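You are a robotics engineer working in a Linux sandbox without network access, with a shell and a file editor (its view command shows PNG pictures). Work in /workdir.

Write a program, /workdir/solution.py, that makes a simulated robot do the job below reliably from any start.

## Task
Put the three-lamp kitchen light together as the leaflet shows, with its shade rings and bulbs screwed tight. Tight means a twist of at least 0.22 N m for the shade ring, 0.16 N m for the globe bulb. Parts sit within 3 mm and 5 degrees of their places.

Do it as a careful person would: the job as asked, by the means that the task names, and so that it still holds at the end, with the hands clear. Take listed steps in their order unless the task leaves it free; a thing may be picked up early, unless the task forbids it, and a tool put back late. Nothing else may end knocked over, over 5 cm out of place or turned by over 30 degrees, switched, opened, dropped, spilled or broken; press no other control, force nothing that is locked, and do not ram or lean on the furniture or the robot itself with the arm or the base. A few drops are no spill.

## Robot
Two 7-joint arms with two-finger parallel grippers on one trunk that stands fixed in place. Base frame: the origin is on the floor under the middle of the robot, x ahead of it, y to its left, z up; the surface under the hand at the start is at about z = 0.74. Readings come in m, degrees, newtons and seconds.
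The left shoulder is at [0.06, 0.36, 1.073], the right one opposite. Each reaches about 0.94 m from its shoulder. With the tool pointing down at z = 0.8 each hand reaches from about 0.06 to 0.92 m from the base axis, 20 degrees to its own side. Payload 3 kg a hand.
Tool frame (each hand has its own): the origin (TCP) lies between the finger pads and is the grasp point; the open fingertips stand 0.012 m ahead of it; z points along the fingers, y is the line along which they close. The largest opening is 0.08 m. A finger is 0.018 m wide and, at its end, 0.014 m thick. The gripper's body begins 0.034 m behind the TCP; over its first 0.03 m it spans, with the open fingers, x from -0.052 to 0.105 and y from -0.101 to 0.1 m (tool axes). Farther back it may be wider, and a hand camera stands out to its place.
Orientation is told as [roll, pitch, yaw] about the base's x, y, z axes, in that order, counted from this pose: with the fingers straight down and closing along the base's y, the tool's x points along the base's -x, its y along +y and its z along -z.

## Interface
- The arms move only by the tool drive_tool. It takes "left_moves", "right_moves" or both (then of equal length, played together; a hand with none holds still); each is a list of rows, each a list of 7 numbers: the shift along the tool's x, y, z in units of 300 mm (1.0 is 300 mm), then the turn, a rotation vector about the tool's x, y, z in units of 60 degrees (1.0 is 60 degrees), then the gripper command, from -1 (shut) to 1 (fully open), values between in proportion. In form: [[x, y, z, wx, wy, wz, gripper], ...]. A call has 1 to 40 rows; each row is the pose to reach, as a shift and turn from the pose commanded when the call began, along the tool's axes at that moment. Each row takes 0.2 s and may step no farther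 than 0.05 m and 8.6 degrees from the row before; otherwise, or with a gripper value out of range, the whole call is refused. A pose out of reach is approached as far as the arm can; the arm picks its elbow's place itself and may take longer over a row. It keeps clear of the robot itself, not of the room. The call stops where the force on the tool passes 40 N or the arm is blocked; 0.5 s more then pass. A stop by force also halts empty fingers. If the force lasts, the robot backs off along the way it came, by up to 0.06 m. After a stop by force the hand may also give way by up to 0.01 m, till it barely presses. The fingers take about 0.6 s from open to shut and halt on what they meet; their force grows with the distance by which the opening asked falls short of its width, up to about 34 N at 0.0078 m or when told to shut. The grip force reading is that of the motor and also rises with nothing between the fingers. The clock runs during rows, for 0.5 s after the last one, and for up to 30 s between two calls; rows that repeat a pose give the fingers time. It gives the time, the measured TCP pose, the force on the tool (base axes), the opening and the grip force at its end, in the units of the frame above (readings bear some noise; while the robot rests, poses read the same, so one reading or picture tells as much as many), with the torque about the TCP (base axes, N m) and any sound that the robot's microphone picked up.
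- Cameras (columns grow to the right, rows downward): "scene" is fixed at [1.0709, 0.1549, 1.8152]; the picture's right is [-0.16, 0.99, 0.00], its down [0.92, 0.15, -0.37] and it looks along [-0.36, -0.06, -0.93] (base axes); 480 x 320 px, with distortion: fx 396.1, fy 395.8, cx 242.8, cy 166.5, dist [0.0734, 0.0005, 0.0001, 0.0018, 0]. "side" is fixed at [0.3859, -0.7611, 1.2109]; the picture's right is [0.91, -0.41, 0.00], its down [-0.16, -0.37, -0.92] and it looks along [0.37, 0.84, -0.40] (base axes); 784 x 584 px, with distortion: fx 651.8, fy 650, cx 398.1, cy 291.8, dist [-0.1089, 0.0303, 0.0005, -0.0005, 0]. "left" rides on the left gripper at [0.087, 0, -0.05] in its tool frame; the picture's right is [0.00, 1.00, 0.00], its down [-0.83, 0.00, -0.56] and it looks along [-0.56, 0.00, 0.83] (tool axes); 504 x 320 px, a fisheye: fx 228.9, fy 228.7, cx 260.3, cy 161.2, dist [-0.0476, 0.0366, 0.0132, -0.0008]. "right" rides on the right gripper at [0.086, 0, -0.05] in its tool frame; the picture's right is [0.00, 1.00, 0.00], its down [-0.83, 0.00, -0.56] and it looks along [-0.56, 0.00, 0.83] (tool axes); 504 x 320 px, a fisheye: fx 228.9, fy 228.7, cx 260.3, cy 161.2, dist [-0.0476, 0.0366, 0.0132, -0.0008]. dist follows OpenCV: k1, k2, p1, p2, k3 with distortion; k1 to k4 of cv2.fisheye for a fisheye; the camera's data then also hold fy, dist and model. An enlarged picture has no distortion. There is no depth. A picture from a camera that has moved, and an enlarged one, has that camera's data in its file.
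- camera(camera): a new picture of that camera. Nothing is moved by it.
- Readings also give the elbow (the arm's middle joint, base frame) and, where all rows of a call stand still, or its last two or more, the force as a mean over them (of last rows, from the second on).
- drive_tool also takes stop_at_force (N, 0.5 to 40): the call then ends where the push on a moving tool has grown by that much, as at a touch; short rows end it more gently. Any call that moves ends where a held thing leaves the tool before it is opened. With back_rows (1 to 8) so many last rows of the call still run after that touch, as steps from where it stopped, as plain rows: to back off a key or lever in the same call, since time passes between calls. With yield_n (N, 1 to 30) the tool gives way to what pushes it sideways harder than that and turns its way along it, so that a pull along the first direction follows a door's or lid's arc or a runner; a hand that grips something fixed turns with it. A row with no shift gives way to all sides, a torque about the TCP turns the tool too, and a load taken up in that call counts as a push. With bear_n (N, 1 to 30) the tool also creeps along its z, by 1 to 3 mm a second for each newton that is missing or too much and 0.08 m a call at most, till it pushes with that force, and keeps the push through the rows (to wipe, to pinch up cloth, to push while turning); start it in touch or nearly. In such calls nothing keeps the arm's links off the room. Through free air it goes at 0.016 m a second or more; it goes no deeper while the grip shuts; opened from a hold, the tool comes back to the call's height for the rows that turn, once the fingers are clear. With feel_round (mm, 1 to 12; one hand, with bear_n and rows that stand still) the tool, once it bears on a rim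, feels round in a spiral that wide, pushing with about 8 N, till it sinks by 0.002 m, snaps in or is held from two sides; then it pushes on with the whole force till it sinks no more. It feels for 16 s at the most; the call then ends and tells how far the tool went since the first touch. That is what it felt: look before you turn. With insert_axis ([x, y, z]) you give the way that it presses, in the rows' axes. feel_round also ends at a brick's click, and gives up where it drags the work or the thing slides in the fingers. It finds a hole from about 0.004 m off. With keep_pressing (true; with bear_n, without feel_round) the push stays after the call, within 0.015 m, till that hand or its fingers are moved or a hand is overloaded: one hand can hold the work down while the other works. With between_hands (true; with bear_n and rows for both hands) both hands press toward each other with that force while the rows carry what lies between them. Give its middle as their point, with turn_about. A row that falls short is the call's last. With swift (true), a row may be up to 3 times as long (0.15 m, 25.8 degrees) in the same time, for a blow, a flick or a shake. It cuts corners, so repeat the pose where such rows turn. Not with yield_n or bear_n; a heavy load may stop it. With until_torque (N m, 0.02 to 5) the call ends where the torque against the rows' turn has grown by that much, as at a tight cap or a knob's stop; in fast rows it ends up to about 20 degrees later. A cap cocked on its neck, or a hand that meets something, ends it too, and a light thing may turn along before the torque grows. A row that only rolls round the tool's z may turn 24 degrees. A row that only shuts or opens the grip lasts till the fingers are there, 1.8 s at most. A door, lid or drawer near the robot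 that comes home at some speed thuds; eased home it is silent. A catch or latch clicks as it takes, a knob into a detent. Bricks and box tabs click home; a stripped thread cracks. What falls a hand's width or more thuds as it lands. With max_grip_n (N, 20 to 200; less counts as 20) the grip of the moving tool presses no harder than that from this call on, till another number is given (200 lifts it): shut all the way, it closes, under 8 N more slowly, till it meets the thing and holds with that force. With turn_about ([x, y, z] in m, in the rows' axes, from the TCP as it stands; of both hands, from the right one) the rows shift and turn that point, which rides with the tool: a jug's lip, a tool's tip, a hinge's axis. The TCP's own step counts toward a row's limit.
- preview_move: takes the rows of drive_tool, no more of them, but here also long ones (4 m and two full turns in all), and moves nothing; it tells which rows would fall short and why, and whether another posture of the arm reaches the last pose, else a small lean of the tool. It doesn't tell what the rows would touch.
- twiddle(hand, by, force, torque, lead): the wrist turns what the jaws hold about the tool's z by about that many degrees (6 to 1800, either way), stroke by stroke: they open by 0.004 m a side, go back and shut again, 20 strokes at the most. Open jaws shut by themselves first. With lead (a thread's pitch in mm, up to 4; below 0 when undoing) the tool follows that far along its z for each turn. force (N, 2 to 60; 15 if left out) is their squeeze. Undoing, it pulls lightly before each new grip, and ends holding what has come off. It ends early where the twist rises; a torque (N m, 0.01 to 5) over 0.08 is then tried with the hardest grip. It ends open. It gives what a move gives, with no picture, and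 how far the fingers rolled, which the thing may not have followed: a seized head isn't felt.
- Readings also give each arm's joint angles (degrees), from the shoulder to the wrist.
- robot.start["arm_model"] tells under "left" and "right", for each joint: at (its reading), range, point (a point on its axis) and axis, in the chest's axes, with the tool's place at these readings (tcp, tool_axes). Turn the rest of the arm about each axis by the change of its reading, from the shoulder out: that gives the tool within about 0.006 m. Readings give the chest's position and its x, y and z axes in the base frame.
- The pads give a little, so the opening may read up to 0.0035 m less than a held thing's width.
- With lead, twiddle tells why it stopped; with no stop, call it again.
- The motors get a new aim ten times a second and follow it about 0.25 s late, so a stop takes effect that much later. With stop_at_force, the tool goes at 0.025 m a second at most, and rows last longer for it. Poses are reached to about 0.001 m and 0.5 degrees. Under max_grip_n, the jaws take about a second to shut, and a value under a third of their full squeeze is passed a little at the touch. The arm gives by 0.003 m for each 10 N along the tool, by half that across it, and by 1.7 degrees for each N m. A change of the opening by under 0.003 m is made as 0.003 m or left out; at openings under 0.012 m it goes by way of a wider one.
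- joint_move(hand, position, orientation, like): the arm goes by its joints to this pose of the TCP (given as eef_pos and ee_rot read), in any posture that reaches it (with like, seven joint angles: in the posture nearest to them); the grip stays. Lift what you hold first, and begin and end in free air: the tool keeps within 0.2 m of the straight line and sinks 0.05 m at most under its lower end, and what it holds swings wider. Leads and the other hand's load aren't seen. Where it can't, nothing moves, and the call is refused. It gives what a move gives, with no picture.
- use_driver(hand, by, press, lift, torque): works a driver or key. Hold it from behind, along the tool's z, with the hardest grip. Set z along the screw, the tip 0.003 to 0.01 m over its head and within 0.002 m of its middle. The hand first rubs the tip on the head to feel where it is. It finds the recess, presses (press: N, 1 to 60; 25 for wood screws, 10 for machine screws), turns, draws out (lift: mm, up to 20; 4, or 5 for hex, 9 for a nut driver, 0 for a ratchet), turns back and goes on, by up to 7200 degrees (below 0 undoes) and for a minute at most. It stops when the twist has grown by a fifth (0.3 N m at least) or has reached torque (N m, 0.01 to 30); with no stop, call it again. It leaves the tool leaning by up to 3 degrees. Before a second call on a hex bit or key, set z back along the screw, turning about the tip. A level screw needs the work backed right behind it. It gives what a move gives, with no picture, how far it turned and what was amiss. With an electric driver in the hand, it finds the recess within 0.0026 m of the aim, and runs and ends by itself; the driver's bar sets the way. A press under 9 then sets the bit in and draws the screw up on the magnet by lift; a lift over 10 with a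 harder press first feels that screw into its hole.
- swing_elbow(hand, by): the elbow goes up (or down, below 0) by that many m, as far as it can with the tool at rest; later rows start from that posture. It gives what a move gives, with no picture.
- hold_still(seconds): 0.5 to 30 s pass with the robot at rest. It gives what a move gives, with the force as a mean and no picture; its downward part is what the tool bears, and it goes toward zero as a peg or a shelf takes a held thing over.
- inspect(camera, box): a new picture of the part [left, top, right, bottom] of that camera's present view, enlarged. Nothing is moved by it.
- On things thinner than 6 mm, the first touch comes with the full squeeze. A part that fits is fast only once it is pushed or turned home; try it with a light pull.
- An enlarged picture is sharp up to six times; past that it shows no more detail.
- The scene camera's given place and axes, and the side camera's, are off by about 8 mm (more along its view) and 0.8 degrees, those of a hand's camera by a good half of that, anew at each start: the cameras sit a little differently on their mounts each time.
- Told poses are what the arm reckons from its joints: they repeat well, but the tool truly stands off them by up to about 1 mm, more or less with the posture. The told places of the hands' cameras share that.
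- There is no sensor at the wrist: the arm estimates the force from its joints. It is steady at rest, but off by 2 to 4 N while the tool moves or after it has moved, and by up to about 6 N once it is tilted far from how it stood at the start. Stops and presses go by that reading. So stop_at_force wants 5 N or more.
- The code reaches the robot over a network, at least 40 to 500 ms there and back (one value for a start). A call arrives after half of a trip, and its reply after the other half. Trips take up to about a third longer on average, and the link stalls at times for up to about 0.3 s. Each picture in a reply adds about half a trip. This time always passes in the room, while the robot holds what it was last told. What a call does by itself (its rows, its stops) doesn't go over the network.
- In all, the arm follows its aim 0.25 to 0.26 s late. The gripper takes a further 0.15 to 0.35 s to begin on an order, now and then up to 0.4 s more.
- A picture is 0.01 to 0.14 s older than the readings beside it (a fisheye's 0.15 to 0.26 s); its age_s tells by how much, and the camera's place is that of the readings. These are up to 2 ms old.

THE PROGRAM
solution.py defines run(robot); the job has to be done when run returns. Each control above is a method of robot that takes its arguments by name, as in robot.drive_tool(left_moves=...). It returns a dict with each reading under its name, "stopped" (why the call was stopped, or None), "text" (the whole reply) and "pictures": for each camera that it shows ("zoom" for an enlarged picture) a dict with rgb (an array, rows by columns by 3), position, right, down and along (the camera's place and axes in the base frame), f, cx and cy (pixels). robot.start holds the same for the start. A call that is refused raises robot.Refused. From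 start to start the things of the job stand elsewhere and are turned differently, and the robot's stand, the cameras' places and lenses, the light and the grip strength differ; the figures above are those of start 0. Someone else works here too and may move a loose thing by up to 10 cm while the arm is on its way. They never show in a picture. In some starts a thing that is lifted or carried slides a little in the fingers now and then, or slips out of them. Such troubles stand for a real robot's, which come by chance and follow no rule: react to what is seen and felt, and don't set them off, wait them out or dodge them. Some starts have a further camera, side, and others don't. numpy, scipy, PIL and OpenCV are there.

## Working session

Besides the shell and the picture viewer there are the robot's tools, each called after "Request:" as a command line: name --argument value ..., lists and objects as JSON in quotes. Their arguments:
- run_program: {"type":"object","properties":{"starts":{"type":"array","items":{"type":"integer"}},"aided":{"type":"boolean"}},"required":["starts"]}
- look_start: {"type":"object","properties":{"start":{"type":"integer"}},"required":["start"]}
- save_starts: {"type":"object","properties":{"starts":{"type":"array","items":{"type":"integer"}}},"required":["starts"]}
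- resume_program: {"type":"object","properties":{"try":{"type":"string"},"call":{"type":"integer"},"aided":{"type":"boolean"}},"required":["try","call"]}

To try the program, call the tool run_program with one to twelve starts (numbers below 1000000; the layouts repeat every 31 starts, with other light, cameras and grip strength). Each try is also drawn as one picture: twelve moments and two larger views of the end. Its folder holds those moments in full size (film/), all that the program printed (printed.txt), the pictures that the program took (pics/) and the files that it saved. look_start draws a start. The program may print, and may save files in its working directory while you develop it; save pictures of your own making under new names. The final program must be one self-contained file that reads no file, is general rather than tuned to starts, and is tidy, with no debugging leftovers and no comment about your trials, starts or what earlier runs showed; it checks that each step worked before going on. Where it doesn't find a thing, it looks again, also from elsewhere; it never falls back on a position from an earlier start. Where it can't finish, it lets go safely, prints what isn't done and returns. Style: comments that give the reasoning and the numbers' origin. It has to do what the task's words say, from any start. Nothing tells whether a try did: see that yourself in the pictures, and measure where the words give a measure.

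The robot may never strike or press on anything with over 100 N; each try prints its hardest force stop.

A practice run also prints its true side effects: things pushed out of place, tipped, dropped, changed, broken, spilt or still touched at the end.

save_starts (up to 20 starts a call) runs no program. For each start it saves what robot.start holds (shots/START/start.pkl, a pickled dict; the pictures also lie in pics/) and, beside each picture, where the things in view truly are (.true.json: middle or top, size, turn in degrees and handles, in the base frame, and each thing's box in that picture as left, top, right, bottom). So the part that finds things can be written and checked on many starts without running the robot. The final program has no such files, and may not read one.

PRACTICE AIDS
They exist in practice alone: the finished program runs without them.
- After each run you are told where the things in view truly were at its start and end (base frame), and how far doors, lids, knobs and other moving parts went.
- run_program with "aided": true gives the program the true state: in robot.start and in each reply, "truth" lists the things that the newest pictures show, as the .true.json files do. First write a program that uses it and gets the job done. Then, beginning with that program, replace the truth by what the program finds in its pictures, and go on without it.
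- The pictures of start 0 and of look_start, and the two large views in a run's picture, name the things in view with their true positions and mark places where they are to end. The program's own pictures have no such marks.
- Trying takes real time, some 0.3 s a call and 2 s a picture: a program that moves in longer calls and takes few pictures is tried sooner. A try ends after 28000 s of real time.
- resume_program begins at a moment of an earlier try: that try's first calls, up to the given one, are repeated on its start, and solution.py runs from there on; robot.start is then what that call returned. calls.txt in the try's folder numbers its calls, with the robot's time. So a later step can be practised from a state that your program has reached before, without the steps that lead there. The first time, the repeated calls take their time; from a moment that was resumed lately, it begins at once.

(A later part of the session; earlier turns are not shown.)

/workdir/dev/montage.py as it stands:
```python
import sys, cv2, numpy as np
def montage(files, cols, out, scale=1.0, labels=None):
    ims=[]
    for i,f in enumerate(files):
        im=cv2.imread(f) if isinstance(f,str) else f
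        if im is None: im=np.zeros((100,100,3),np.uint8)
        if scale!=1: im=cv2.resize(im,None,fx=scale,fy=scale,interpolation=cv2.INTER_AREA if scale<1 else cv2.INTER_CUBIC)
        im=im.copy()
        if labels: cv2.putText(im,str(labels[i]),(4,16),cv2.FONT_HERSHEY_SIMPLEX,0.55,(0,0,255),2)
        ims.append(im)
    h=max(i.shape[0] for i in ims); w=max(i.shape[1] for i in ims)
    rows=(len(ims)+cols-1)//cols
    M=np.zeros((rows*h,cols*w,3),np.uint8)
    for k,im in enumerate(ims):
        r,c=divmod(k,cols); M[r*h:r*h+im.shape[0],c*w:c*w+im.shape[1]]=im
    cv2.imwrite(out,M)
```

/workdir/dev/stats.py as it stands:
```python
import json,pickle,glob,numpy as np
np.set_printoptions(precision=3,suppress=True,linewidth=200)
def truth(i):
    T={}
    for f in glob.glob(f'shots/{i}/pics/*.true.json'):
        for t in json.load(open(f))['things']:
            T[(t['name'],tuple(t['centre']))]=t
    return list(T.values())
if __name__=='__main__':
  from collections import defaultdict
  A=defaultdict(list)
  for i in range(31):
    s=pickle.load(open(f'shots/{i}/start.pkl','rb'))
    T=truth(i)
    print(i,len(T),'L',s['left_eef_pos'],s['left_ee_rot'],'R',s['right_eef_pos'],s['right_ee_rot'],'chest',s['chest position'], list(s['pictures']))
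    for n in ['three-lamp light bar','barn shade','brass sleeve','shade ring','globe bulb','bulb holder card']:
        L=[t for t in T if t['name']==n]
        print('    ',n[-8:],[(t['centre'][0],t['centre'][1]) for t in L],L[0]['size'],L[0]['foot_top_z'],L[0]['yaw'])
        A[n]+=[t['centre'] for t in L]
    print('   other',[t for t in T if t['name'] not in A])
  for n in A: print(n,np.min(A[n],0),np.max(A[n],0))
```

```bash
cd /workdir; python3 - <<'E'
import pickle,numpy as np
np.set_printoptions(precision=3,suppress=True,linewidth=200)
for i in range(31):
    s=pickle.load(open(f'shots/{i}/start.pkl','rb'))
    o=f'{i} '
    for c in ['scene','left','right']:
        p=s['pictures'][c]
        o+=f" | {c} {p['rgb'].shape[:2]} f{p['f']} {p['model']} "
        if c=='scene': o+=str(p['position'])
        else: o+=str(p['position']-np.array(s[c+'_eef_pos']))+str(p['along'])
    print(o)
E
```

```text
0  | scene (320, 480) f396.1 radial [1.071 0.155 1.815] | left (320, 504) f228.9 fisheye [-0.087 -0.001  0.05 ][ 0.564 -0.001 -0.826] | right (320, 504) f228.9 fisheye [-0.086 -0.     0.05 ][ 0.564 -0.001 -0.826]
1  | scene (320, 480) f296.8 radial [0.971 0.305 1.873] | left (320, 504) f228.9 fisheye [-0.085  0.001  0.051][ 0.564  0.002 -0.826] | right (320, 504) f228.9 fisheye [-0.086  0.     0.05 ][ 0.564  0.001 -0.826]
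2  | scene (320, 480) f337.5 radial [0.929 0.346 1.873] | left (320, 504) f228.9 fisheye [-0.086  0.001  0.05 ][ 0.563  0.    -0.827] | right (320, 504) f228.9 fisheye [-0.086  0.001  0.05 ][ 0.562 -0.001 -0.827]
3  | scene (320, 480) f329.1 radial [ 0.555 -0.058  1.861] | left (320, 504) f228.9 fisheye [-0.087 -0.     0.05 ][ 0.561  0.001 -0.828] | right (320, 504) f228.9 fisheye [-0.086 -0.001  0.05 ][ 0.561  0.002 -0.828]
4  | scene (320, 480) f349.4 radial [0.845 0.152 1.857] | left (320, 504) f228.9 fisheye [-0.086 -0.001  0.05 ][ 0.562  0.    -0.827] | right (320, 504) f228.9 fisheye [-0.086  0.     0.051][ 0.562 -0.001 -0.827]
5  | scene (320, 480) f416.4 radial [ 0.472 -0.036  1.864] | left (320, 504) f228.9 fisheye [-0.085 -0.001  0.05 ][ 0.561 -0.001 -0.828] | right (320, 504) f228.9 fisheye [-0.086  0.     0.05 ][ 0.563 -0.    -0.826]
6  | scene (320, 480) f365.9 radial [1.047 0.111 1.873] | left (320, 504) f228.9 fisheye [-0.087  0.001  0.05 ][ 0.562  0.    -0.827] | right (320, 504) f228.9 fisheye [-0.087 -0.     0.05 ][ 0.561 -0.    -0.828]
7  | scene (320, 480) f394.8 radial [0.498 0.059 1.893] | left (320, 504) f228.9 fisheye [-0.085  0.001  0.05 ][ 0.56  -0.    -0.828] | right (320, 504) f228.9 fisheye [-0.086  0.     0.05 ][ 0.562 -0.    -0.827]
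8  | scene (320, 480) f392.8 radial [ 0.499 -0.024  1.892] | left (320, 504) f228.9 fisheye [-0.086  0.001  0.05 ][ 0.564 -0.    -0.826] | right (320, 504) f228.9 fisheye [-0.086  0.     0.051][ 0.562 -0.    -0.827]
9  | scene (320, 480) f342.6 radial [0.846 0.116 1.904] | left (320, 504) f228.9 fisheye [-0.086  0.001  0.05 ][ 0.563 -0.001 -0.826] | right (320, 504) f228.9 fisheye [-0.086  0.     0.051][ 0.562 -0.001 -0.827]
10  | scene (320, 480) f272.5 radial [0.685 0.2   1.889] | left (320, 504) f228.9 fisheye [-0.085  0.     0.051][ 0.562  0.001 -0.827] | right (320, 504) f228.9 fisheye [-0.086  0.001  0.051][ 0.561 -0.    -0.828]
11  | scene (320, 480) f309.9 radial [0.545 0.311 1.891] | left (320, 504) f228.9 fisheye [-0.087  0.001  0.05 ][ 0.563 -0.    -0.827] | right (320, 504) f228.9 fisheye [-0.086 -0.     0.05 ][ 0.562 -0.001 -0.827]
12  | scene (320, 480) f287.2 radial [ 0.815 -0.024  1.935] | left (320, 504) f228.9 fisheye [-0.086  0.001  0.05 ][ 0.561 -0.    -0.828] | right (320, 504) f228.9 fisheye [-0.086  0.     0.05 ][ 0.562  0.    -0.827]
13  | scene (320, 480) f365.9 radial [0.964 0.19  1.831] | left (320, 504) f228.9 fisheye [-0.087 -0.001  0.05 ][ 0.563 -0.    -0.826] | right (320, 504) f228.9 fisheye [-0.086 -0.     0.051][ 0.563 -0.    -0.826]
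14  | scene (320, 480) f377.3 radial [0.857 0.115 1.926] | left (320, 504) f228.9 fisheye [-0.086  0.001  0.05 ][ 0.562 -0.002 -0.827] | right (320, 504) f228.9 fisheye [-0.086  0.     0.05 ][ 0.563 -0.002 -0.826]
15  | scene (320, 480) f358.0 radial [1.016 0.219 1.825] | left (320, 504) f228.9 fisheye [-0.087  0.001  0.05 ][ 0.564  0.002 -0.826] | right (320, 504) f228.9 fisheye [-0.086  0.     0.05 ][ 0.564  0.001 -0.826]
16  | scene (320, 480) f436.2 radial [ 0.426 -0.201  1.847] | left (320, 504) f228.9 fisheye [-0.085  0.001  0.05 ][ 0.562 -0.001 -0.827] | right (320, 504) f228.9 fisheye [-0.086  0.     0.05 ][ 0.562 -0.002 -0.827]
17  | scene (320, 480) f377.4 radial [0.932 0.064 1.884] | left (320, 504) f228.9 fisheye [-0.088 -0.     0.05 ][ 0.561  0.001 -0.828] | right (320, 504) f228.9 fisheye [-0.086  0.     0.05 ][ 0.561  0.001 -0.828]
18  | scene (320, 480) f316.1 radial [ 0.548 -0.166  1.837] | left (320, 504) f228.9 fisheye [-0.085 -0.001  0.05 ][ 0.564 -0.    -0.826] | right (320, 504) f228.9 fisheye [-0.086 -0.     0.05 ][ 0.564  0.    -0.826]
19  | scene (320, 480) f357.7 radial [ 0.515 -0.028  1.843] | left (320, 504) f228.9 fisheye [-0.087  0.001  0.05 ][ 0.562  0.001 -0.827] | right (320, 504) f228.9 fisheye [-0.086 -0.     0.05 ][ 0.561 -0.    -0.828]
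20  | scene (320, 480) f362.8 radial [0.641 0.049 1.921] | left (320, 504) f228.9 fisheye [-0.086 -0.001  0.05 ][ 0.563 -0.001 -0.826] | right (320, 504) f228.9 fisheye [-0.086 -0.     0.05 ][ 0.563 -0.001 -0.826]
21  | scene (320, 480) f427.4 radial [ 0.475 -0.014  1.89 ] | left (320, 504) f228.9 fisheye [-0.086 -0.001  0.051][ 0.561 -0.001 -0.828] | right (320, 504) f228.9 fisheye [-0.086  0.     0.05 ][ 0.561 -0.001 -0.828]
22  | scene (320, 480) f356.0 radial [0.537 0.052 1.903] | left (320, 504) f228.9 fisheye [-0.087  0.     0.05 ][ 0.564 -0.    -0.826] | right (320, 504) f228.9 fisheye [-0.086 -0.001  0.051][ 0.561  0.    -0.828]
23  | scene (320, 480) f436.2 radial [ 0.369 -0.229  2.189] | left (320, 504) f228.9 fisheye [-0.087  0.001  0.05 ][ 0.563  0.    -0.827] | right (320, 504) f228.9 fisheye [-0.086 -0.     0.05 ][ 0.563  0.001 -0.827]
24  | scene (320, 480) f436.2 radial [0.366 0.065 1.893] | left (320, 504) f228.9 fisheye [-0.087 -0.001  0.05 ][ 0.562 -0.001 -0.827] | right (320, 504) f228.9 fisheye [-0.086 -0.     0.05 ][ 0.562 -0.001 -0.827]
25  | scene (320, 480) f357.0 radial [0.964 0.34  1.853] | left (320, 504) f228.9 fisheye [-0.085  0.     0.05 ][ 0.564  0.002 -0.826] | right (320, 504) f228.9 fisheye [-0.086  0.     0.05 ][ 0.563  0.002 -0.826]
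26  | scene (320, 480) f318.8 radial [0.807 0.333 1.86 ] | left (320, 504) f228.9 fisheye [-0.087 -0.     0.051][ 0.561 -0.001 -0.828] | right (320, 504) f228.9 fisheye [-0.086 -0.     0.05 ][ 0.561 -0.001 -0.828]
27  | scene (320, 480) f436.2 radial [0.962 0.296 2.207] | left (320, 504) f228.9 fisheye [-0.087 -0.001  0.05 ][ 0.563 -0.001 -0.827] | right (320, 504) f228.9 fisheye [-0.086 -0.     0.05 ][ 0.561 -0.    -0.828]
28  | scene (320, 480) f436.2 radial [0.806 0.071 1.909] | left (320, 504) f228.9 fisheye [-0.087 -0.001  0.05 ][ 0.561 -0.003 -0.828] | right (320, 504) f228.9 fisheye [-0.086 -0.     0.05 ][ 0.563 -0.002 -0.827]
29  | scene (320, 480) f436.2 radial [0.454 0.239 1.88 ] | left (320, 504) f228.9 fisheye [-0.087  0.001  0.05 ][ 0.562  0.    -0.827] | right (320, 504) f228.9 fisheye [-0.086 -0.     0.05 ][ 0.563 -0.    -0.827]
30  | scene (320, 480) f307.3 radial [0.707 0.026 1.958] | left (320, 504) f228.9 fisheye [-0.087  0.002  0.05 ][ 0.563  0.    -0.827] | right (320, 504) f228.9 fisheye [-0.087 -0.     0.05 ][ 0.564 -0.001 -0.826]
```

```bash
cd /workdir; cat > dev/base.py <<'E'
import numpy as np, cv2, json, pickle, time
from scipy.spatial.transform import Rotation as Rot
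R0=np.diag([-1.,1.,-1.])
def rot_of(rpy): return Rot.from_euler('xyz',rpy,degrees=True).as_matrix()@R0
def rpy_of(R): return Rot.from_matrix(R@R0).as_euler('xyz',degrees=True)
class Ctl:
    def __init__(s,robot):
        s.r=robot; s.last=dict(robot.start); s.g={h:np.clip(robot.start[h+'_gripper_width']/0.04-1,-1,1) for h in('left','right')}
        s.n=0
    def up(s,o):
        s.last.update(o); return o
    def pose(s,h): return np.array(s.last[h+'_eef_pos']),rot_of(s.last[h+'_ee_rot'])
    def rows(s,h,p,R=None,g=None,step=0.03,astep=7,hold=0):
        p0,Ra=s.pose(h)
        if R is None: R=Ra
        if g is None: g=s.g[h]
        d=Ra.T@(np.array(p)-p0); w=Rot.from_matrix(Ra.T@R).as_rotvec(degrees=True)
        n=int(max(1,np.ceil(np.linalg.norm(d)/step),np.ceil(np.linalg.norm(w)/astep)))
        return [[*(d*k/n/0.3),*(w*k/n/60),float(g)] for k in list(range(1,n+1))+[n]*hold]
    def move(s,h,p,R=None,g=None,step=0.03,astep=7,hold=0,**kw):
        while True:
            rows=s.rows(h,p,R,g,step,astep,hold)
            if g is not None: s.g[h]=g
            o=s.up(s.r.drive_tool(**{h+'_moves':rows[:40]},**kw))
            if len(rows)<=40 or o['stopped']: return o
    def grip(s,h,g,n=1,**kw):
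        s.g[h]=g
        return s.up(s.r.drive_tool(**{h+'_moves':[[0,0,0,0,0,0,g]]*n},**kw))
    def show(s,tag,h,o=None):
        o=o or s.last
        print(tag,'t',o.get('time'),o.get(h+'_eef_pos'),o.get(h+'_ee_rot'),'F',o.get(h+'_force'),'T',o.get(h+'_ft_torque'),'w',o.get(h+'_gripper_width'),o.get(h+'_finger_force'),'STOP' if o.get('stopped') else '',o.get('stopped') or '')
    def save(s,name,pic):
        cv2.imwrite(name+'.png',pic['rgb'][...,::-1])
        pickle.dump((pic,{k:v for k,v in s.last.items() if k!='pictures'}),open(name+'.pkl','wb'))
def things(o,name): return [t for t in o['truth'] if t['name']==name] if isinstance(o['truth'],list) else [t for t in o['truth']['things'] if t['name']==name]
E
cat dev/base.py > solution.py; cat >> solution.py <<'E'
def run(robot):
    c=Ctl(robot)
    print(type(robot.start['truth']), str(robot.start['truth'])[:1500])
    print([m for m in dir(robot) if not m.startswith('__')])
    o=robot.inspect(camera='side',box=[490,120,780,410]); print(o['text']); print({k:(v if k!='rgb' else v.shape) for k,v in o['pictures']['zoom'].items()})
    for box in ([340,200,510,400],[300,310,410,430],[230,220,330,330],[410,380,560,580],[510,370,660,480]):
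        o=robot.inspect(camera='side',box=box); print({k:(v if k!='rgb' else v.shape) for k,v in o['pictures']['zoom'].items()})
    o=c.move('left',[0.76,0.13,1.0],rot_of([0,-25,0])); print(o['text']); print(list(o['pictures']))
    o=robot.camera(camera='left'); print(o['text'])
    o=robot.inspect(camera='left',box=[140,60,380,260]);print(o['text']); print({k:(v if k!='rgb' else v.shape) for k,v in o['pictures']['zoom'].items()})
    o=c.move('left',[0.76,0.13,1.0],rot_of([0,0,0]))
    o=c.move('left',[0.80,0.13,0.90],rot_of([0,0,0]))
    o=robot.camera(camera='left')
    o=robot.inspect(camera='left',box=[200,100,320,220])
    o=c.move('left',[0.70,0.13,0.93],rot_of([0,0,0]))
    o=c.move('left',[0.627,0.211,0.83],rot_of([0,0,0]))
    o=robot.inspect(camera='left',box=[200,100,320,220])
    o=c.move('left',[0.643,0.09,0.82],rot_of([0,0,0]))
    o=robot.inspect(camera='left',box=[200,100,320,220])
    o=c.move('left',[0.643,0.3,0.9],rot_of([0,0,0]))
    o=c.move('left',[0.654,0.5,0.86],rot_of([0,0,0]))
    o=robot.inspect(camera='left',box=[130,20,390,260])
    o=c.move('left',[0.654,0.5,1.0],rot_of([0,0,0]))
    o=c.move('right',[0.674,-0.287,0.88],rot_of([0,0,0]))
    o=robot.inspect(camera='right',box=[130,80,390,260])
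    print(o['text'])
E
```

```text
(no output)
```

Request:
run_program --starts '[0]' --aided true

```text
start 0: the program ran to its end; ended at 30 s after 24 calls; force stops 0; side effects: none; picture: runs/003_start0/film.png
truly, at the start (base frame, m): three-lamp light bar middle [0.808, 0.13, 0.793], turned -97.0 degrees; brass sleeve middle [0.586, 0.347, 0.757], turned -84.0 degrees; barn shade middle [0.654, 0.502, 0.757], turned -98.0 degrees; brass sleeve middle [0.67, 0.304, 0.757], turned -80.0 degrees; barn shade middle [0.882, 0.467, 0.757], turned -100.0 degrees; brass sleeve middle [0.627, 0.211, 0.757], turned -104.0 degrees; barn shade middle [0.824, -0.265, 0.757], turned -90.0 degrees; shade ring middle [0.643, 0.09, 0.748], turned -109.0 degrees; globe bulb middle [0.683, -0.223, 0.783], turned -98.0 degrees; shade ring middle [0.658, 0.007, 0.748], turned -90.0 degrees; globe bulb middle [0.674, -0.287, 0.783], turned -98.0 degrees; shade ring middle [0.631, -0.099, 0.748], turned -108.0 degrees; globe bulb middle [0.665, -0.352, 0.783], turned -98.0 degrees; bulb holder card middle [0.674, -0.287, 0.752], turned -98.0 degrees
truly, at the end (base frame, m): three-lamp light bar middle [0.808, 0.13, 0.793], turned -97.0 degrees; brass sleeve middle [0.586, 0.347, 0.757], turned -84.0 degrees; barn shade middle [0.654, 0.502, 0.757], turned -98.0 degrees; brass sleeve middle [0.67, 0.304, 0.757], turned -80.0 degrees; barn shade middle [0.882, 0.467, 0.757], turned -100.0 degrees; brass sleeve middle [0.627, 0.211, 0.757], turned -104.0 degrees; barn shade middle [0.824, -0.265, 0.757], turned -90.0 degrees; shade ring middle [0.643, 0.09, 0.748], turned -109.0 degrees; globe bulb middle [0.683, -0.223, 0.783], turned -98.0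 degrees; shade ring middle [0.658, 0.007, 0.748], turned -90.0 degrees; globe bulb middle [0.674, -0.287, 0.783], turned -98.0 degrees; shade ring middle [0.631, -0.099, 0.748], turned -108.0 degrees; globe bulb middle [0.665, -0.352, 0.783], turned -98.0 degrees; bulb holder card middle [0.674, -0.287, 0.752], turned -98.0 degrees
.5, 'cx': -35.0, 'cy': 347.2, 'age_s': 0.036, 'rgb': (585, 784, 3)}
{'position': array([ 0.3859, -0.7611,  1.2109]), 'right': array([ 0.9126, -0.4088,  0.    ]), 'down': array([-0.1648, -0.3679, -0.9151]), 'along': array([ 0.3741,  0.8352, -0.4031]), 'f': 1889.2, 'cx': 313.1, 'cy': 268.3, 'age_s': 0.042, 'rgb': (585, 784, 3)}
{'position': array([ 0.3859, -0.7611,  1.2109]), 'right': array([ 0.9126, -0.4088,  0.    ]), 'down': array([-0.1648, -0.3679, -0.9151]), 'along': array([ 0.3741,  0.8352, -0.4031]), 'f': 3143.2, 'cx': 601.3, 'cy': -88.3, 'age_s': 0.025, 'rgb': (585, 784, 3)}
{'position': array([ 0.3859, -0.7611,  1.2109]), 'right': array([ 0.9126, -0.4088,  0.    ]), 'down': array([-0.1648, -0.3679, -0.9151]), 'along': array([ 0.3741,  0.8352, -0.4031]), 'f': 3426.3, 'cx': 1016.8, 'cy': 381.9, 'age_s': 0.038, 'rgb': (585, 784, 3)}
{'position': array([ 0.3859, -0.7611,  1.2109]), 'right': array([ 0.9126, -0.4088,  0.    ]), 'down': array([-0.1648, -0.3679, -0.9151]), 'along': array([ 0.3741,  0.8352, -0.4031]), 'f': 1829.1, 'cx': 141.4, 'cy': -248.7, 'age_s': 0.024, 'rgb': (585, 784, 3)}
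{'position': array([ 0.3859, -0.7611,  1.2109]), 'right': array([ 0.9126, -0.4088,  0.    ]), 'down': array([-0.1648, -0.3679, -0.9151]), 'along': array([ 0.3741,  0.8352, -0.4031]), 'f': 3264.3, 'cx': -563.4, 'cy': -390.1, 'age_s': 0.02, 'rgb': (585, 784, 3)}
time: 6.2
left_eef_pos: [0.7604, 0.1301, 0.9997]
left_ee_rot: [0.0, -25.1, 0.3]
left_force: [-2.4, 1.4, -1.0]
left_ft_torque: [-0.09, -0.47, -0.12]
left_gripper_width: 0.0801
left_finger_force: 0.0
left_joint angles: [17.8, 27.0, 1.1, 99.3, -16.6, 30.8, 31.5]
left_elbow: [0.2661, 0.2919, 1.3172]
right_eef_pos: [0.5349, -0.2435, 1.0991]
right_ee_rot: [0.0, 0.0, 0.0]
right_force: [-0.6, 0.5, 0.0]
right_ft_torque: [-0.08, -0.16, 0.07]
right_gripper_width: 0.0801
right_finger_force: 0.0
right_joint angles: [6.9, -11.3, 6.5, 127.1, 1.4, 64.2, 12.6]
right_elbow: [0.077, -0.349, 1.3991]
left joints allow a turn about the tool's z of: [260.0, -130.0]
chest position: [-0.0, 0.0001, 1.0731]
chest axes: [[1.0, -0.0001, 0.0001], [0.0001, 1.0, -0.0002], [-0.0001, 0.0002, 1.0]]
[]
taken
1.73 times; it has an f, cx and cy of its own
{'position': array([0.6601, 0.1292, 1.0079]), 'right': array([-0.0033,  1.    , -0.0015]), 'down': array([0.5089, 0.003 , 0.8609]), 'along': array([ 0.8609,  0.0021, -0.5089]), 'f': 395.3, 'cx': 252.6, 'cy': 254.8, 'age_s': 0.209, 'rgb': (504, 504, 3)}
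1.57 times; it has an f, cx and cy of its own
```

```bash
cd /workdir; ls runs/003_start0 runs/003_start0/pics; cat runs/003_start0/calls.txt; head -c 3000 runs/003_start0/printed.txt
```

```text
runs/003_start0:
calls.txt
film
film.png
pics
printed.txt
solution.py

runs/003_start0/pics:
000_left.json
000_left.png
000_right.json
000_right.png
000_scene.json
000_scene.png
000_side.json
000_side.png
001_zoom.json
001_zoom.png
002_zoom.json
002_zoom.png
003_zoom.json
003_zoom.png
004_zoom.json
004_zoom.png
005_zoom.json
005_zoom.png
006_zoom.json
006_zoom.png
009_left.json
009_left.png
010_zoom.json
010_zoom.png
014_left.json
014_left.png
015_zoom.json
015_zoom.png
018_zoom.json
018_zoom.png
021_zoom.json
021_zoom.png
025_zoom.json
025_zoom.png
029_zoom.json
029_zoom.png
1 0.3 s inspect
2 0.9 s inspect
3 1.6 s inspect
4 2.2 s inspect
5 2.8 s inspect
6 3.4 s inspect
7 6.2 s drive_tool
8 6.6 s camera
9 7.3 s inspect
10 9.4 s drive_tool
11 11.2 s drive_tool
12 11.6 s camera
13 12.2 s inspect
14 14.2 s drive_tool
15 16.1 s drive_tool
16 16.5 s inspect
17 18.6 s drive_tool
18 19.0 s inspect
19 21.7 s drive_tool
20 24.0 s drive_tool
21 24.4 s inspect
22 26.5 s drive_tool
23 29.3 s drive_tool
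24 29.7 s inspect
<class 'list'> [{'name': 'three-lamp light bar', 'centre': [0.808, 0.13, 0.793], 'size': [0.46, 0.08, 0.105], 'yaw': -97.0, 'tilt': 0, 'foot_top_z': [0.74, 0.845]}, {'name': 'brass sleeve', 'centre': [0.586, 0.347, 0.757], 'size': [0.048, 0.048, 0.035], 'yaw': -84.0, 'tilt': 0, 'foot_top_z': [0.74, 0.775]}, {'name': 'barn shade', 'centre': [0.654, 0.502, 0.757], 'size': [0.145, 0.145, 0.034], 'yaw': -98.0, 'tilt': 0, 'foot_top_z': [0.74, 0.774]}, {'name': 'brass sleeve', 'centre': [0.67, 0.304, 0.757], 'size': [0.048, 0.048, 0.035], 'yaw': -80.0, 'tilt': 0, 'foot_top_z': [0.74, 0.775]}, {'name': 'barn shade', 'centre': [0.882, 0.467, 0.757], 'size': [0.145, 0.145, 0.034], 'yaw': -100.0, 'tilt': 0, 'foot_top_z': [0.74, 0.774]}, {'name': 'brass sleeve', 'centre': [0.627, 0.211, 0.757], 'size': [0.048, 0.048, 0.035], 'yaw': -104.0, 'tilt': 0, 'foot_top_z': [0.74, 0.775]}, {'name': 'barn shade', 'centre': [0.824, -0.265, 0.757], 'size': [0.145, 0.145, 0.034], 'yaw': -90.0, 'tilt': 0, 'foot_top_z': [0.74, 0.774]}, {'name': 'shade ring', 'centre': [0.643, 0.09, 0.748], 'size': [0.054, 0.054, 0.016], 'yaw': -109.0, 'tilt': 0, 'foot_top_z': [0.74, 0.756]}, {'name': 'globe bulb', 'centre': [0.683, -0.223, 0.783], 'size': [0.047, 0.047, 0.077], 'yaw': -98.0, 'tilt': 0, 'foot_top_z': [0.744, 0.821]}, {'name': 'shade ring', 'centre': [0.658, 0.007, 0.748], 'size': [0.054, 0.054, 0.016], 'yaw': -90.0, 'tilt': 0, 'foot_top_z': [0.74, 0.756]}, {'name': 'globe bulb', 'centre': [0.674, -0.287, 0.783], 'size
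['Refused', '_answer', '_n', 'start']
1.93 times; it has an f, cx and cy of its own
{'position': array([ 0.3859, -0.7611,  1.2109]), 'right': array([ 0.9126, -0.4088,  0.    ]), 'down': array([-0.1648, -0.3679, -0.9151]), 'along': array([ 0.3741,  0.8352, -0.4031]), 'f': 1255.5, 'cx': -35.0, 'cy': 347.2, 'age_s': 0.036, 'rgb': (585, 784, 3)}
{'position': array([ 0.3859, -0.7611,  1.2109]), 'right': array([ 0.9126, -0.4088,  0.    ]), 'down': array([-0.1648, -0.3679, -0.9151]), 'along': array([ 0.3741,  0.8352, -0.4031]), 'f': 1889.2, 'cx': 313.1, 'cy': 268.3, 'age_s': 0.042, 'rgb': (585, 784, 3)}
{'position': array([ 0.3859, -0.7611,  1.2109]), 'right': array([ 0.9126, -0.4088,  0.    ]), 'down': array([-0.1648, -0.3679, -0.9151]), 'along': array([ 0.3741,  0.8352, -0.4031]), 'f': 3143.2, 'cx': 601.3, 'cy': -88.3, 'age_s': 0.025, 'rgb': (585, 784, 3)}
{'position': array([ 0.3859, -0.7611,  1.2109]), 'right': array([ 0.9126, -0.4088,  0.    ]), 'down': array([-0.1648, -0.3679, -0.9151]), 'along': array([ 0.3741,  0.8352, -0.4031]), 'f': 3426.3, 'cx': 1016.8, 'cy': 381.9, 'age_s': 0.038, 'rgb': (585, 784, 3)}
{'position': array([ 0.3859, -0.7611,  1.2109]), 'right': array([ 0.9126, -0.4088,  0.    ]), 'down': array([-0.1648, -0.3679, -0.9151]), 'along': array([ 0.3741,  0.8352, -0.4031]), 'f': 1829.1, 'cx': 141.4, 'cy': -248.7, 'age_s': 0.024, 'rgb': (585, 784, 3)}
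{'position': array([ 0.3859, -0.7611,  1.2109]), 'right': array([ 0.9126, -0.4088,  0.    ]), 'dow
```

View /workdir/runs/003_start0/film.png

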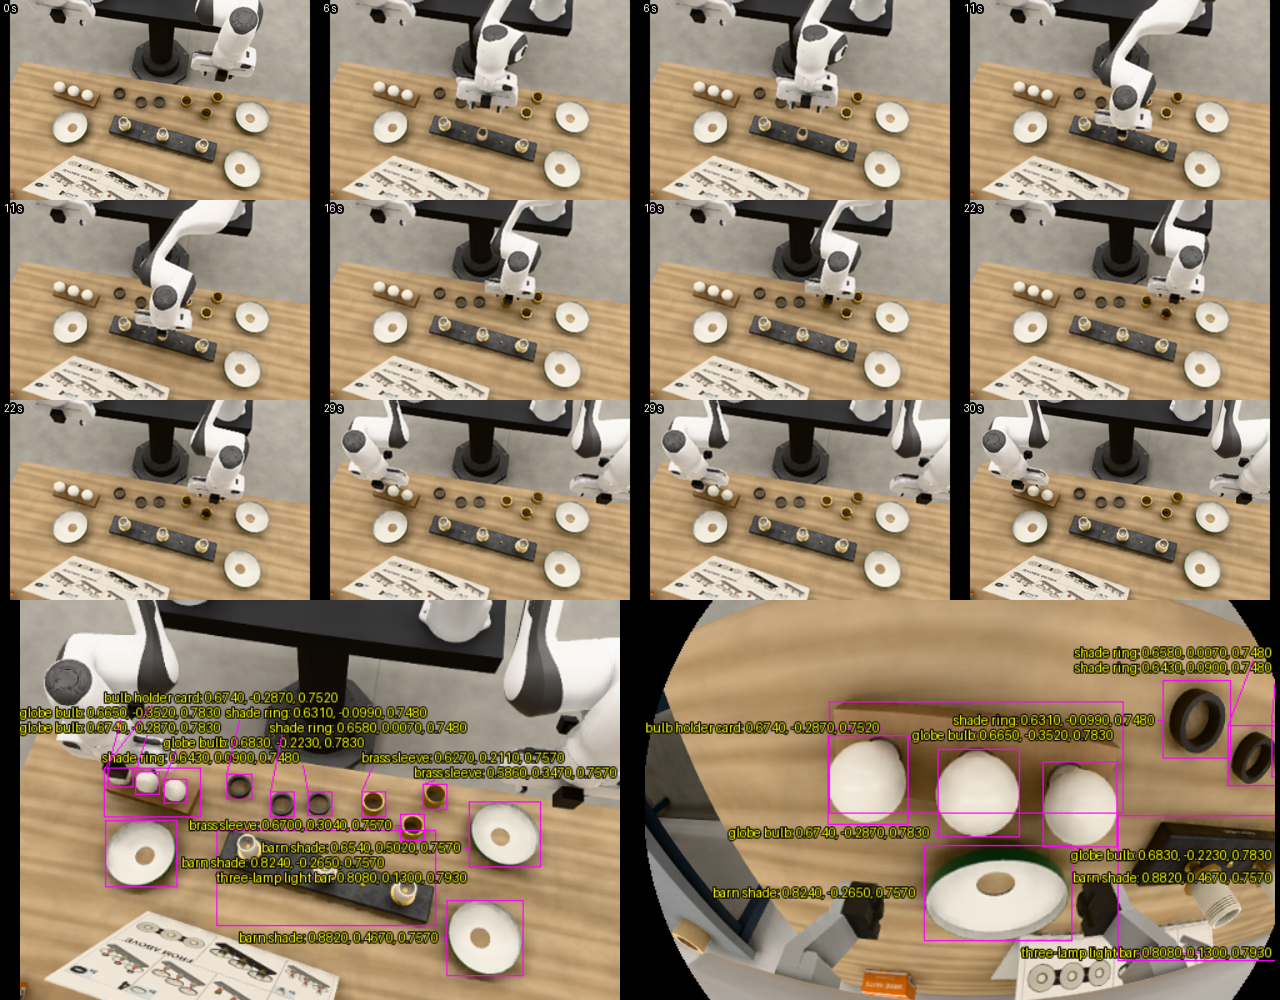

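```bash
cd /workdir; python3 - <<'E'
import sys; sys.path.insert(0,'dev')
from montage import montage
d='runs/003_start0/pics/'
montage([d+f'00{i}_zoom.png' for i in (2,3,4,6)],2,'tmp/m1.png')
montage([d+f for f in ('009_left.png','014_left.png','010_zoom.png','015_zoom.png','018_zoom.png','021_zoom.png','025_zoom.png','029_zoom.png')],4,'tmp/m2.png')
montage([d+f'00{i}_zoom.png' for i in (1,5)],2,'tmp/m3.png',1.3)
E
```

```text
(no output)
```

View /workdir/tmp/m1.png

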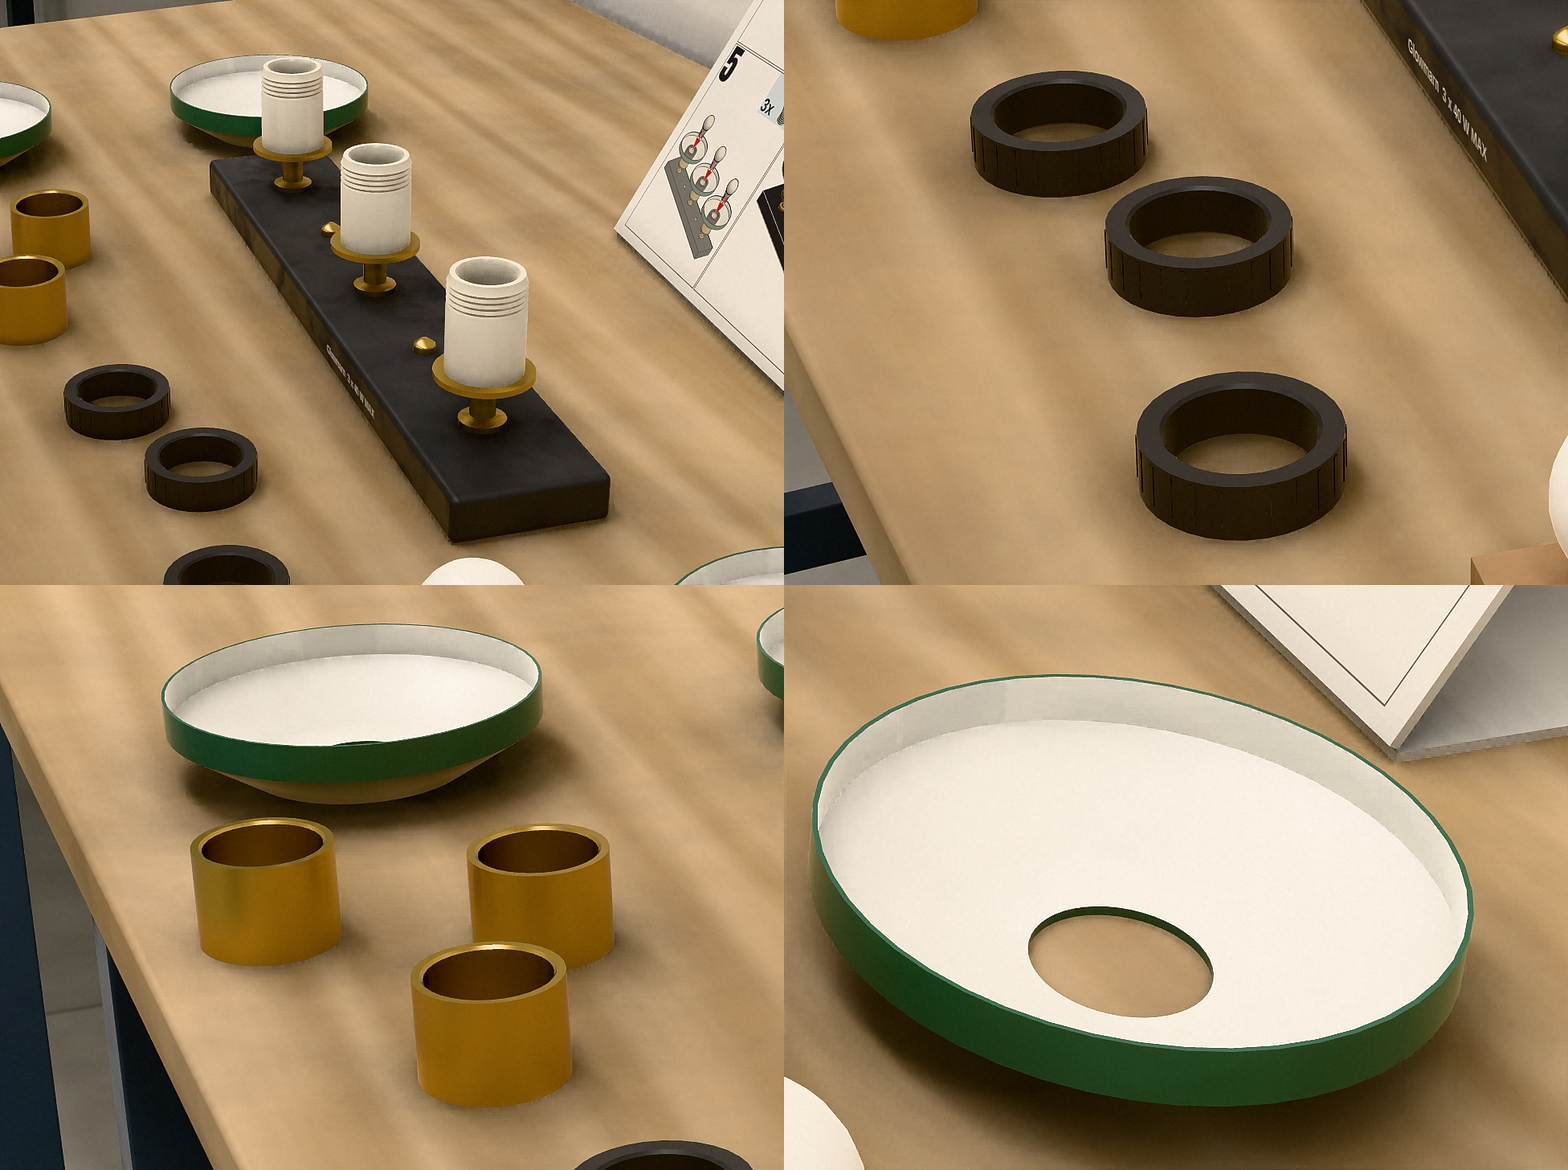

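View /workdir/tmp/m2.png

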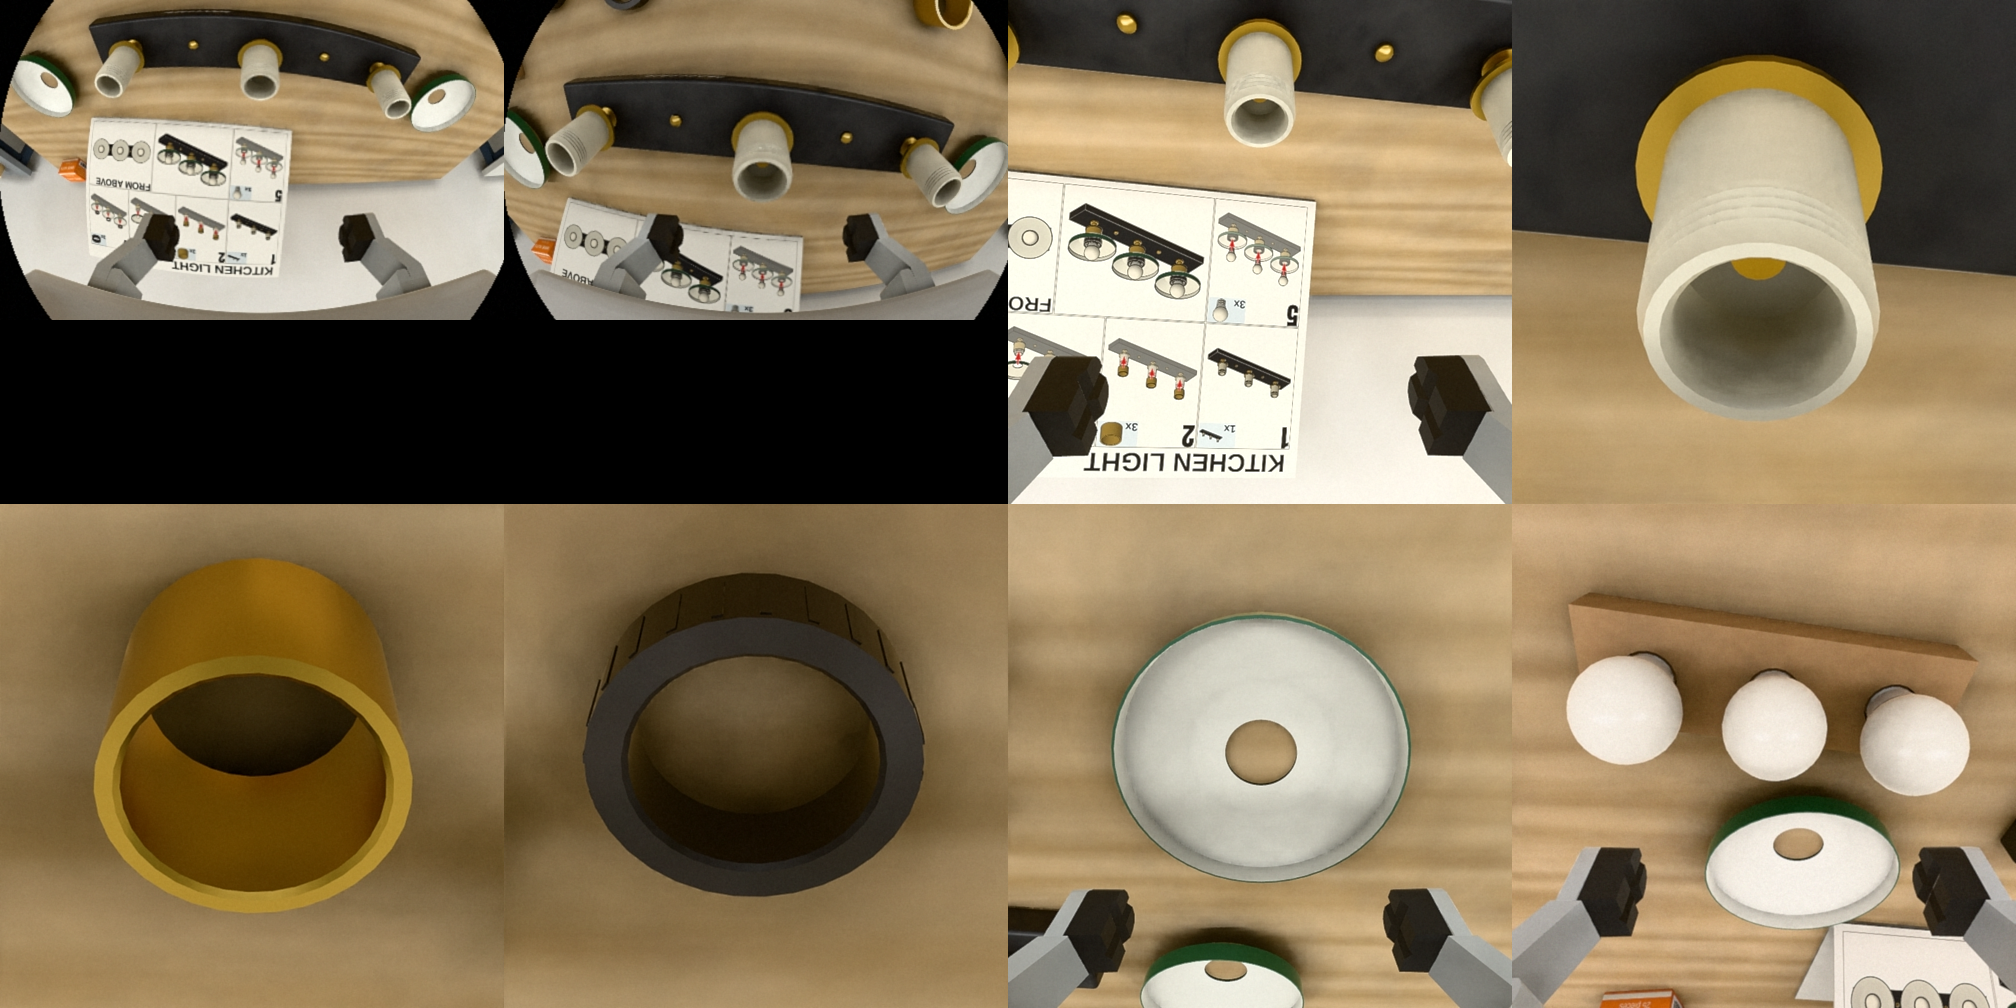

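View /workdir/tmp/m3.png

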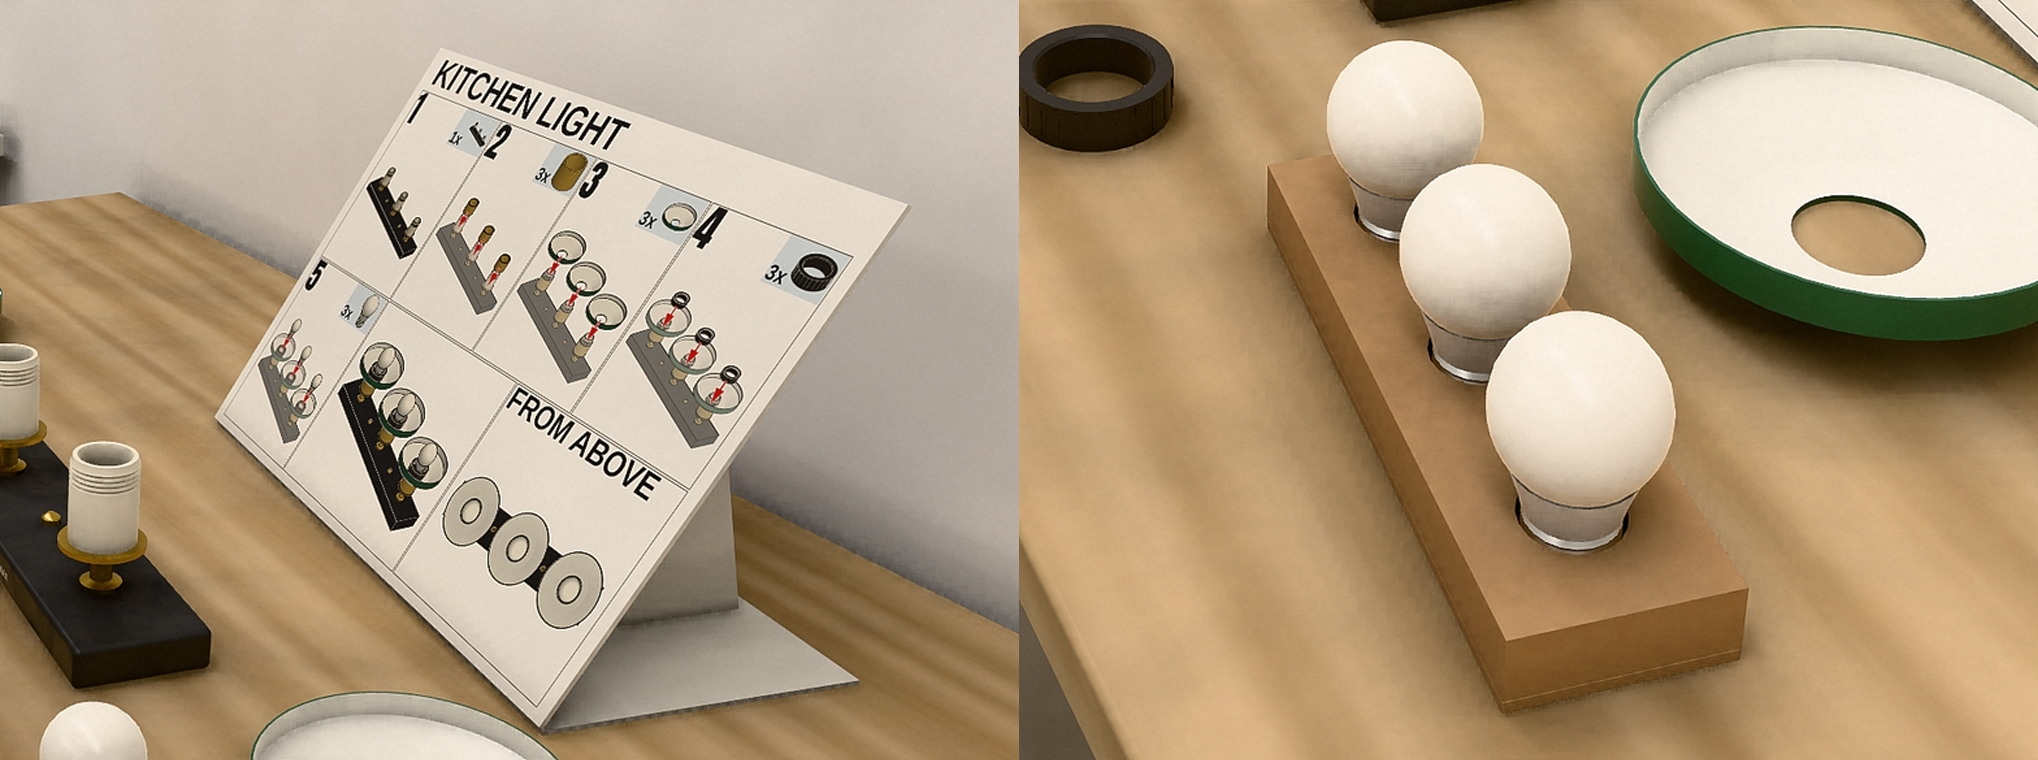

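```bash
cd /workdir; cat > dev/reach.py <<'E'
import sys; sys.path.insert(0,'dev')
from stats import *
for i in range(31):
    T=truth(i)
    b=[t for t in T if t['name'].startswith('three')][0]
    a=np.radians(b['yaw']); u=np.array([np.cos(a),np.sin(a)]); c=np.array(b['centre'][:2])
    S=[c-0.165*u,c,c+0.165*u]
    L=np.array([.06,.36]);R=np.array([.06,-.36])
    d=lambda p:f'{np.linalg.norm(p-L):.3f}/{np.linalg.norm(p-R):.3f}'
    sh=[np.array(t['centre'][:2]) for t in T if t['name']=='barn shade']
    print(i,b['yaw'],'sockets',[d(p) for p in S],'shades',[round(min(np.linalg.norm(p-L),np.linalg.norm(p-R))-0.0715,3) for p in sh])
E
python3 dev/reach.py | sed 's/np.float64//g'
python3 - <<'E'
import pickle,numpy as np
s=pickle.load(open('/workdir/shots/0/start.pkl','rb'))
for h in ('left','right'):
    m=s['arm_model'][h]; P=np.array(m['point']); print(np.linalg.norm(P[3]-P[0]),np.linalg.norm(P[4]-P[3]),np.linalg.norm((P[6]-P[4])[:2]),P[4][2]-m['tcp'][2])
E
```

```text
0 -97.0 sockets ['0.771/1.009', '0.783/0.894', '0.828/0.798'] shades [(0.539), (0.757), (0.698)]
1 -75.0 sockets ['0.732/0.975', '0.805/0.913', '0.903/0.878'] shades [(0.543), (0.811), (0.712)]
2 -83.0 sockets ['0.734/0.983', '0.784/0.899', '0.864/0.839'] shades [(0.526), (0.723), (0.774)]
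3 -79.0 sockets ['0.704/0.932', '0.774/0.860', '0.870/0.815'] shades [(0.532), (0.717), (0.653)]
4 -80.0 sockets ['0.745/0.981', '0.807/0.907', '0.894/0.859'] shades [(0.556), (0.774), (0.644)]
5 -92.0 sockets ['0.740/0.948', '0.778/0.848', '0.846/0.770'] shades [(0.516), (0.755), (0.706)]
6 -90.0 sockets ['0.753/0.988', '0.787/0.889', '0.852/0.812'] shades [(0.54), (0.814), (0.743)]
7 -87.0 sockets ['0.706/0.911', '0.762/0.821', '0.847/0.758'] shades [(0.553), (0.744), (0.711)]
8 -91.0 sockets ['0.770/0.993', '0.803/0.894', '0.866/0.817'] shades [(0.542), (0.759), (0.785)]
9 -86.0 sockets ['0.711/0.960', '0.756/0.867', '0.833/0.798'] shades [(0.551), (0.8), (0.711)]
10 -99.0 sockets ['0.756/0.952', '0.775/0.838', '0.828/0.743'] shades [(0.531), (0.752), (0.648)]
11 -107.0 sockets ['0.816/1.045', '0.797/0.913', '0.811/0.793'] shades [(0.532), (0.698), (0.782)]
12 -86.0 sockets ['0.734/0.984', '0.777/0.892', '0.850/0.823'] shades [(0.533), (0.728), (0.775)]
13 -87.0 sockets ['0.704/0.968', '0.744/0.870', '0.815/0.795'] shades [(0.548), (0.715), (0.686)]
14 -93.0 sockets ['0.722/0.922', '0.761/0.819', '0.832/0.739'] shades [(0.541), (0.754), (0.712)]
15 -75.0 sockets ['0.733/0.973', '0.807/0.912', '0.905/0.877'] shades [(0.545), (0.783), (0.726)]
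16 -94.0 sockets ['0.750/0.984', '0.773/0.875', '0.830/0.787'] shades [(0.559), (0.728), (0.691)]
17 -97.0 sockets ['0.734/0.976', '0.748/0.859', '0.797/0.761'] shades [(0.532), (0.725), (0.749)]
18 -96.0 sockets ['0.762/0.962', '0.788/0.854', '0.847/0.767'] shades [(0.538), (0.801), (0.683)]
19 -89.0 sockets ['0.709/0.967', '0.744/0.865', '0.811/0.785'] shades [(0.541), (0.795), (0.684)]
20 -93.0 sockets ['0.736/0.982', '0.760/0.874', '0.818/0.785'] shades [(0.542), (0.751), (0.717)]
21 -82.0 sockets ['0.734/0.935', '0.800/0.861', '0.893/0.814'] shades [(0.52), (0.726), (0.729)]
22 -81.0 sockets ['0.736/0.959', '0.799/0.884', '0.888/0.835'] shades [(0.553), (0.808), (0.772)]
23 -94.0 sockets ['0.737/0.982', '0.758/0.871', '0.814/0.781'] shades [(0.525), (0.758), (0.72)]
24 -90.0 sockets ['0.702/0.958', '0.736/0.854', '0.803/0.771'] shades [(0.531), (0.796), (0.735)]
25 -93.0 sockets ['0.750/0.943', '0.788/0.842', '0.856/0.765'] shades [(0.546), (0.756), (0.758)]
26 -94.0 sockets ['0.766/1.004', '0.787/0.896', '0.840/0.808'] shades [(0.545), (0.715), (0.717)]
27 -82.0 sockets ['0.734/0.940', '0.799/0.865', '0.891/0.817'] shades [(0.535), (0.785), (0.686)]
28 -81.0 sockets ['0.730/0.972', '0.788/0.894', '0.875/0.841'] shades [(0.537), (0.82), (0.713)]
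29 -83.0 sockets ['0.697/0.951', '0.751/0.864', '0.835/0.802'] shades [(0.534), (0.753), (0.718)]
30 -91.0 sockets ['0.739/0.960', '0.775/0.860', '0.843/0.782'] shades [(0.54), (0.746), (0.802)]
0.32661540073915685 0.39282297539731553 0.08802846130655702 0.2069
0.3265561207510893 0.392745222758979 0.08804146750253546 0.207
```

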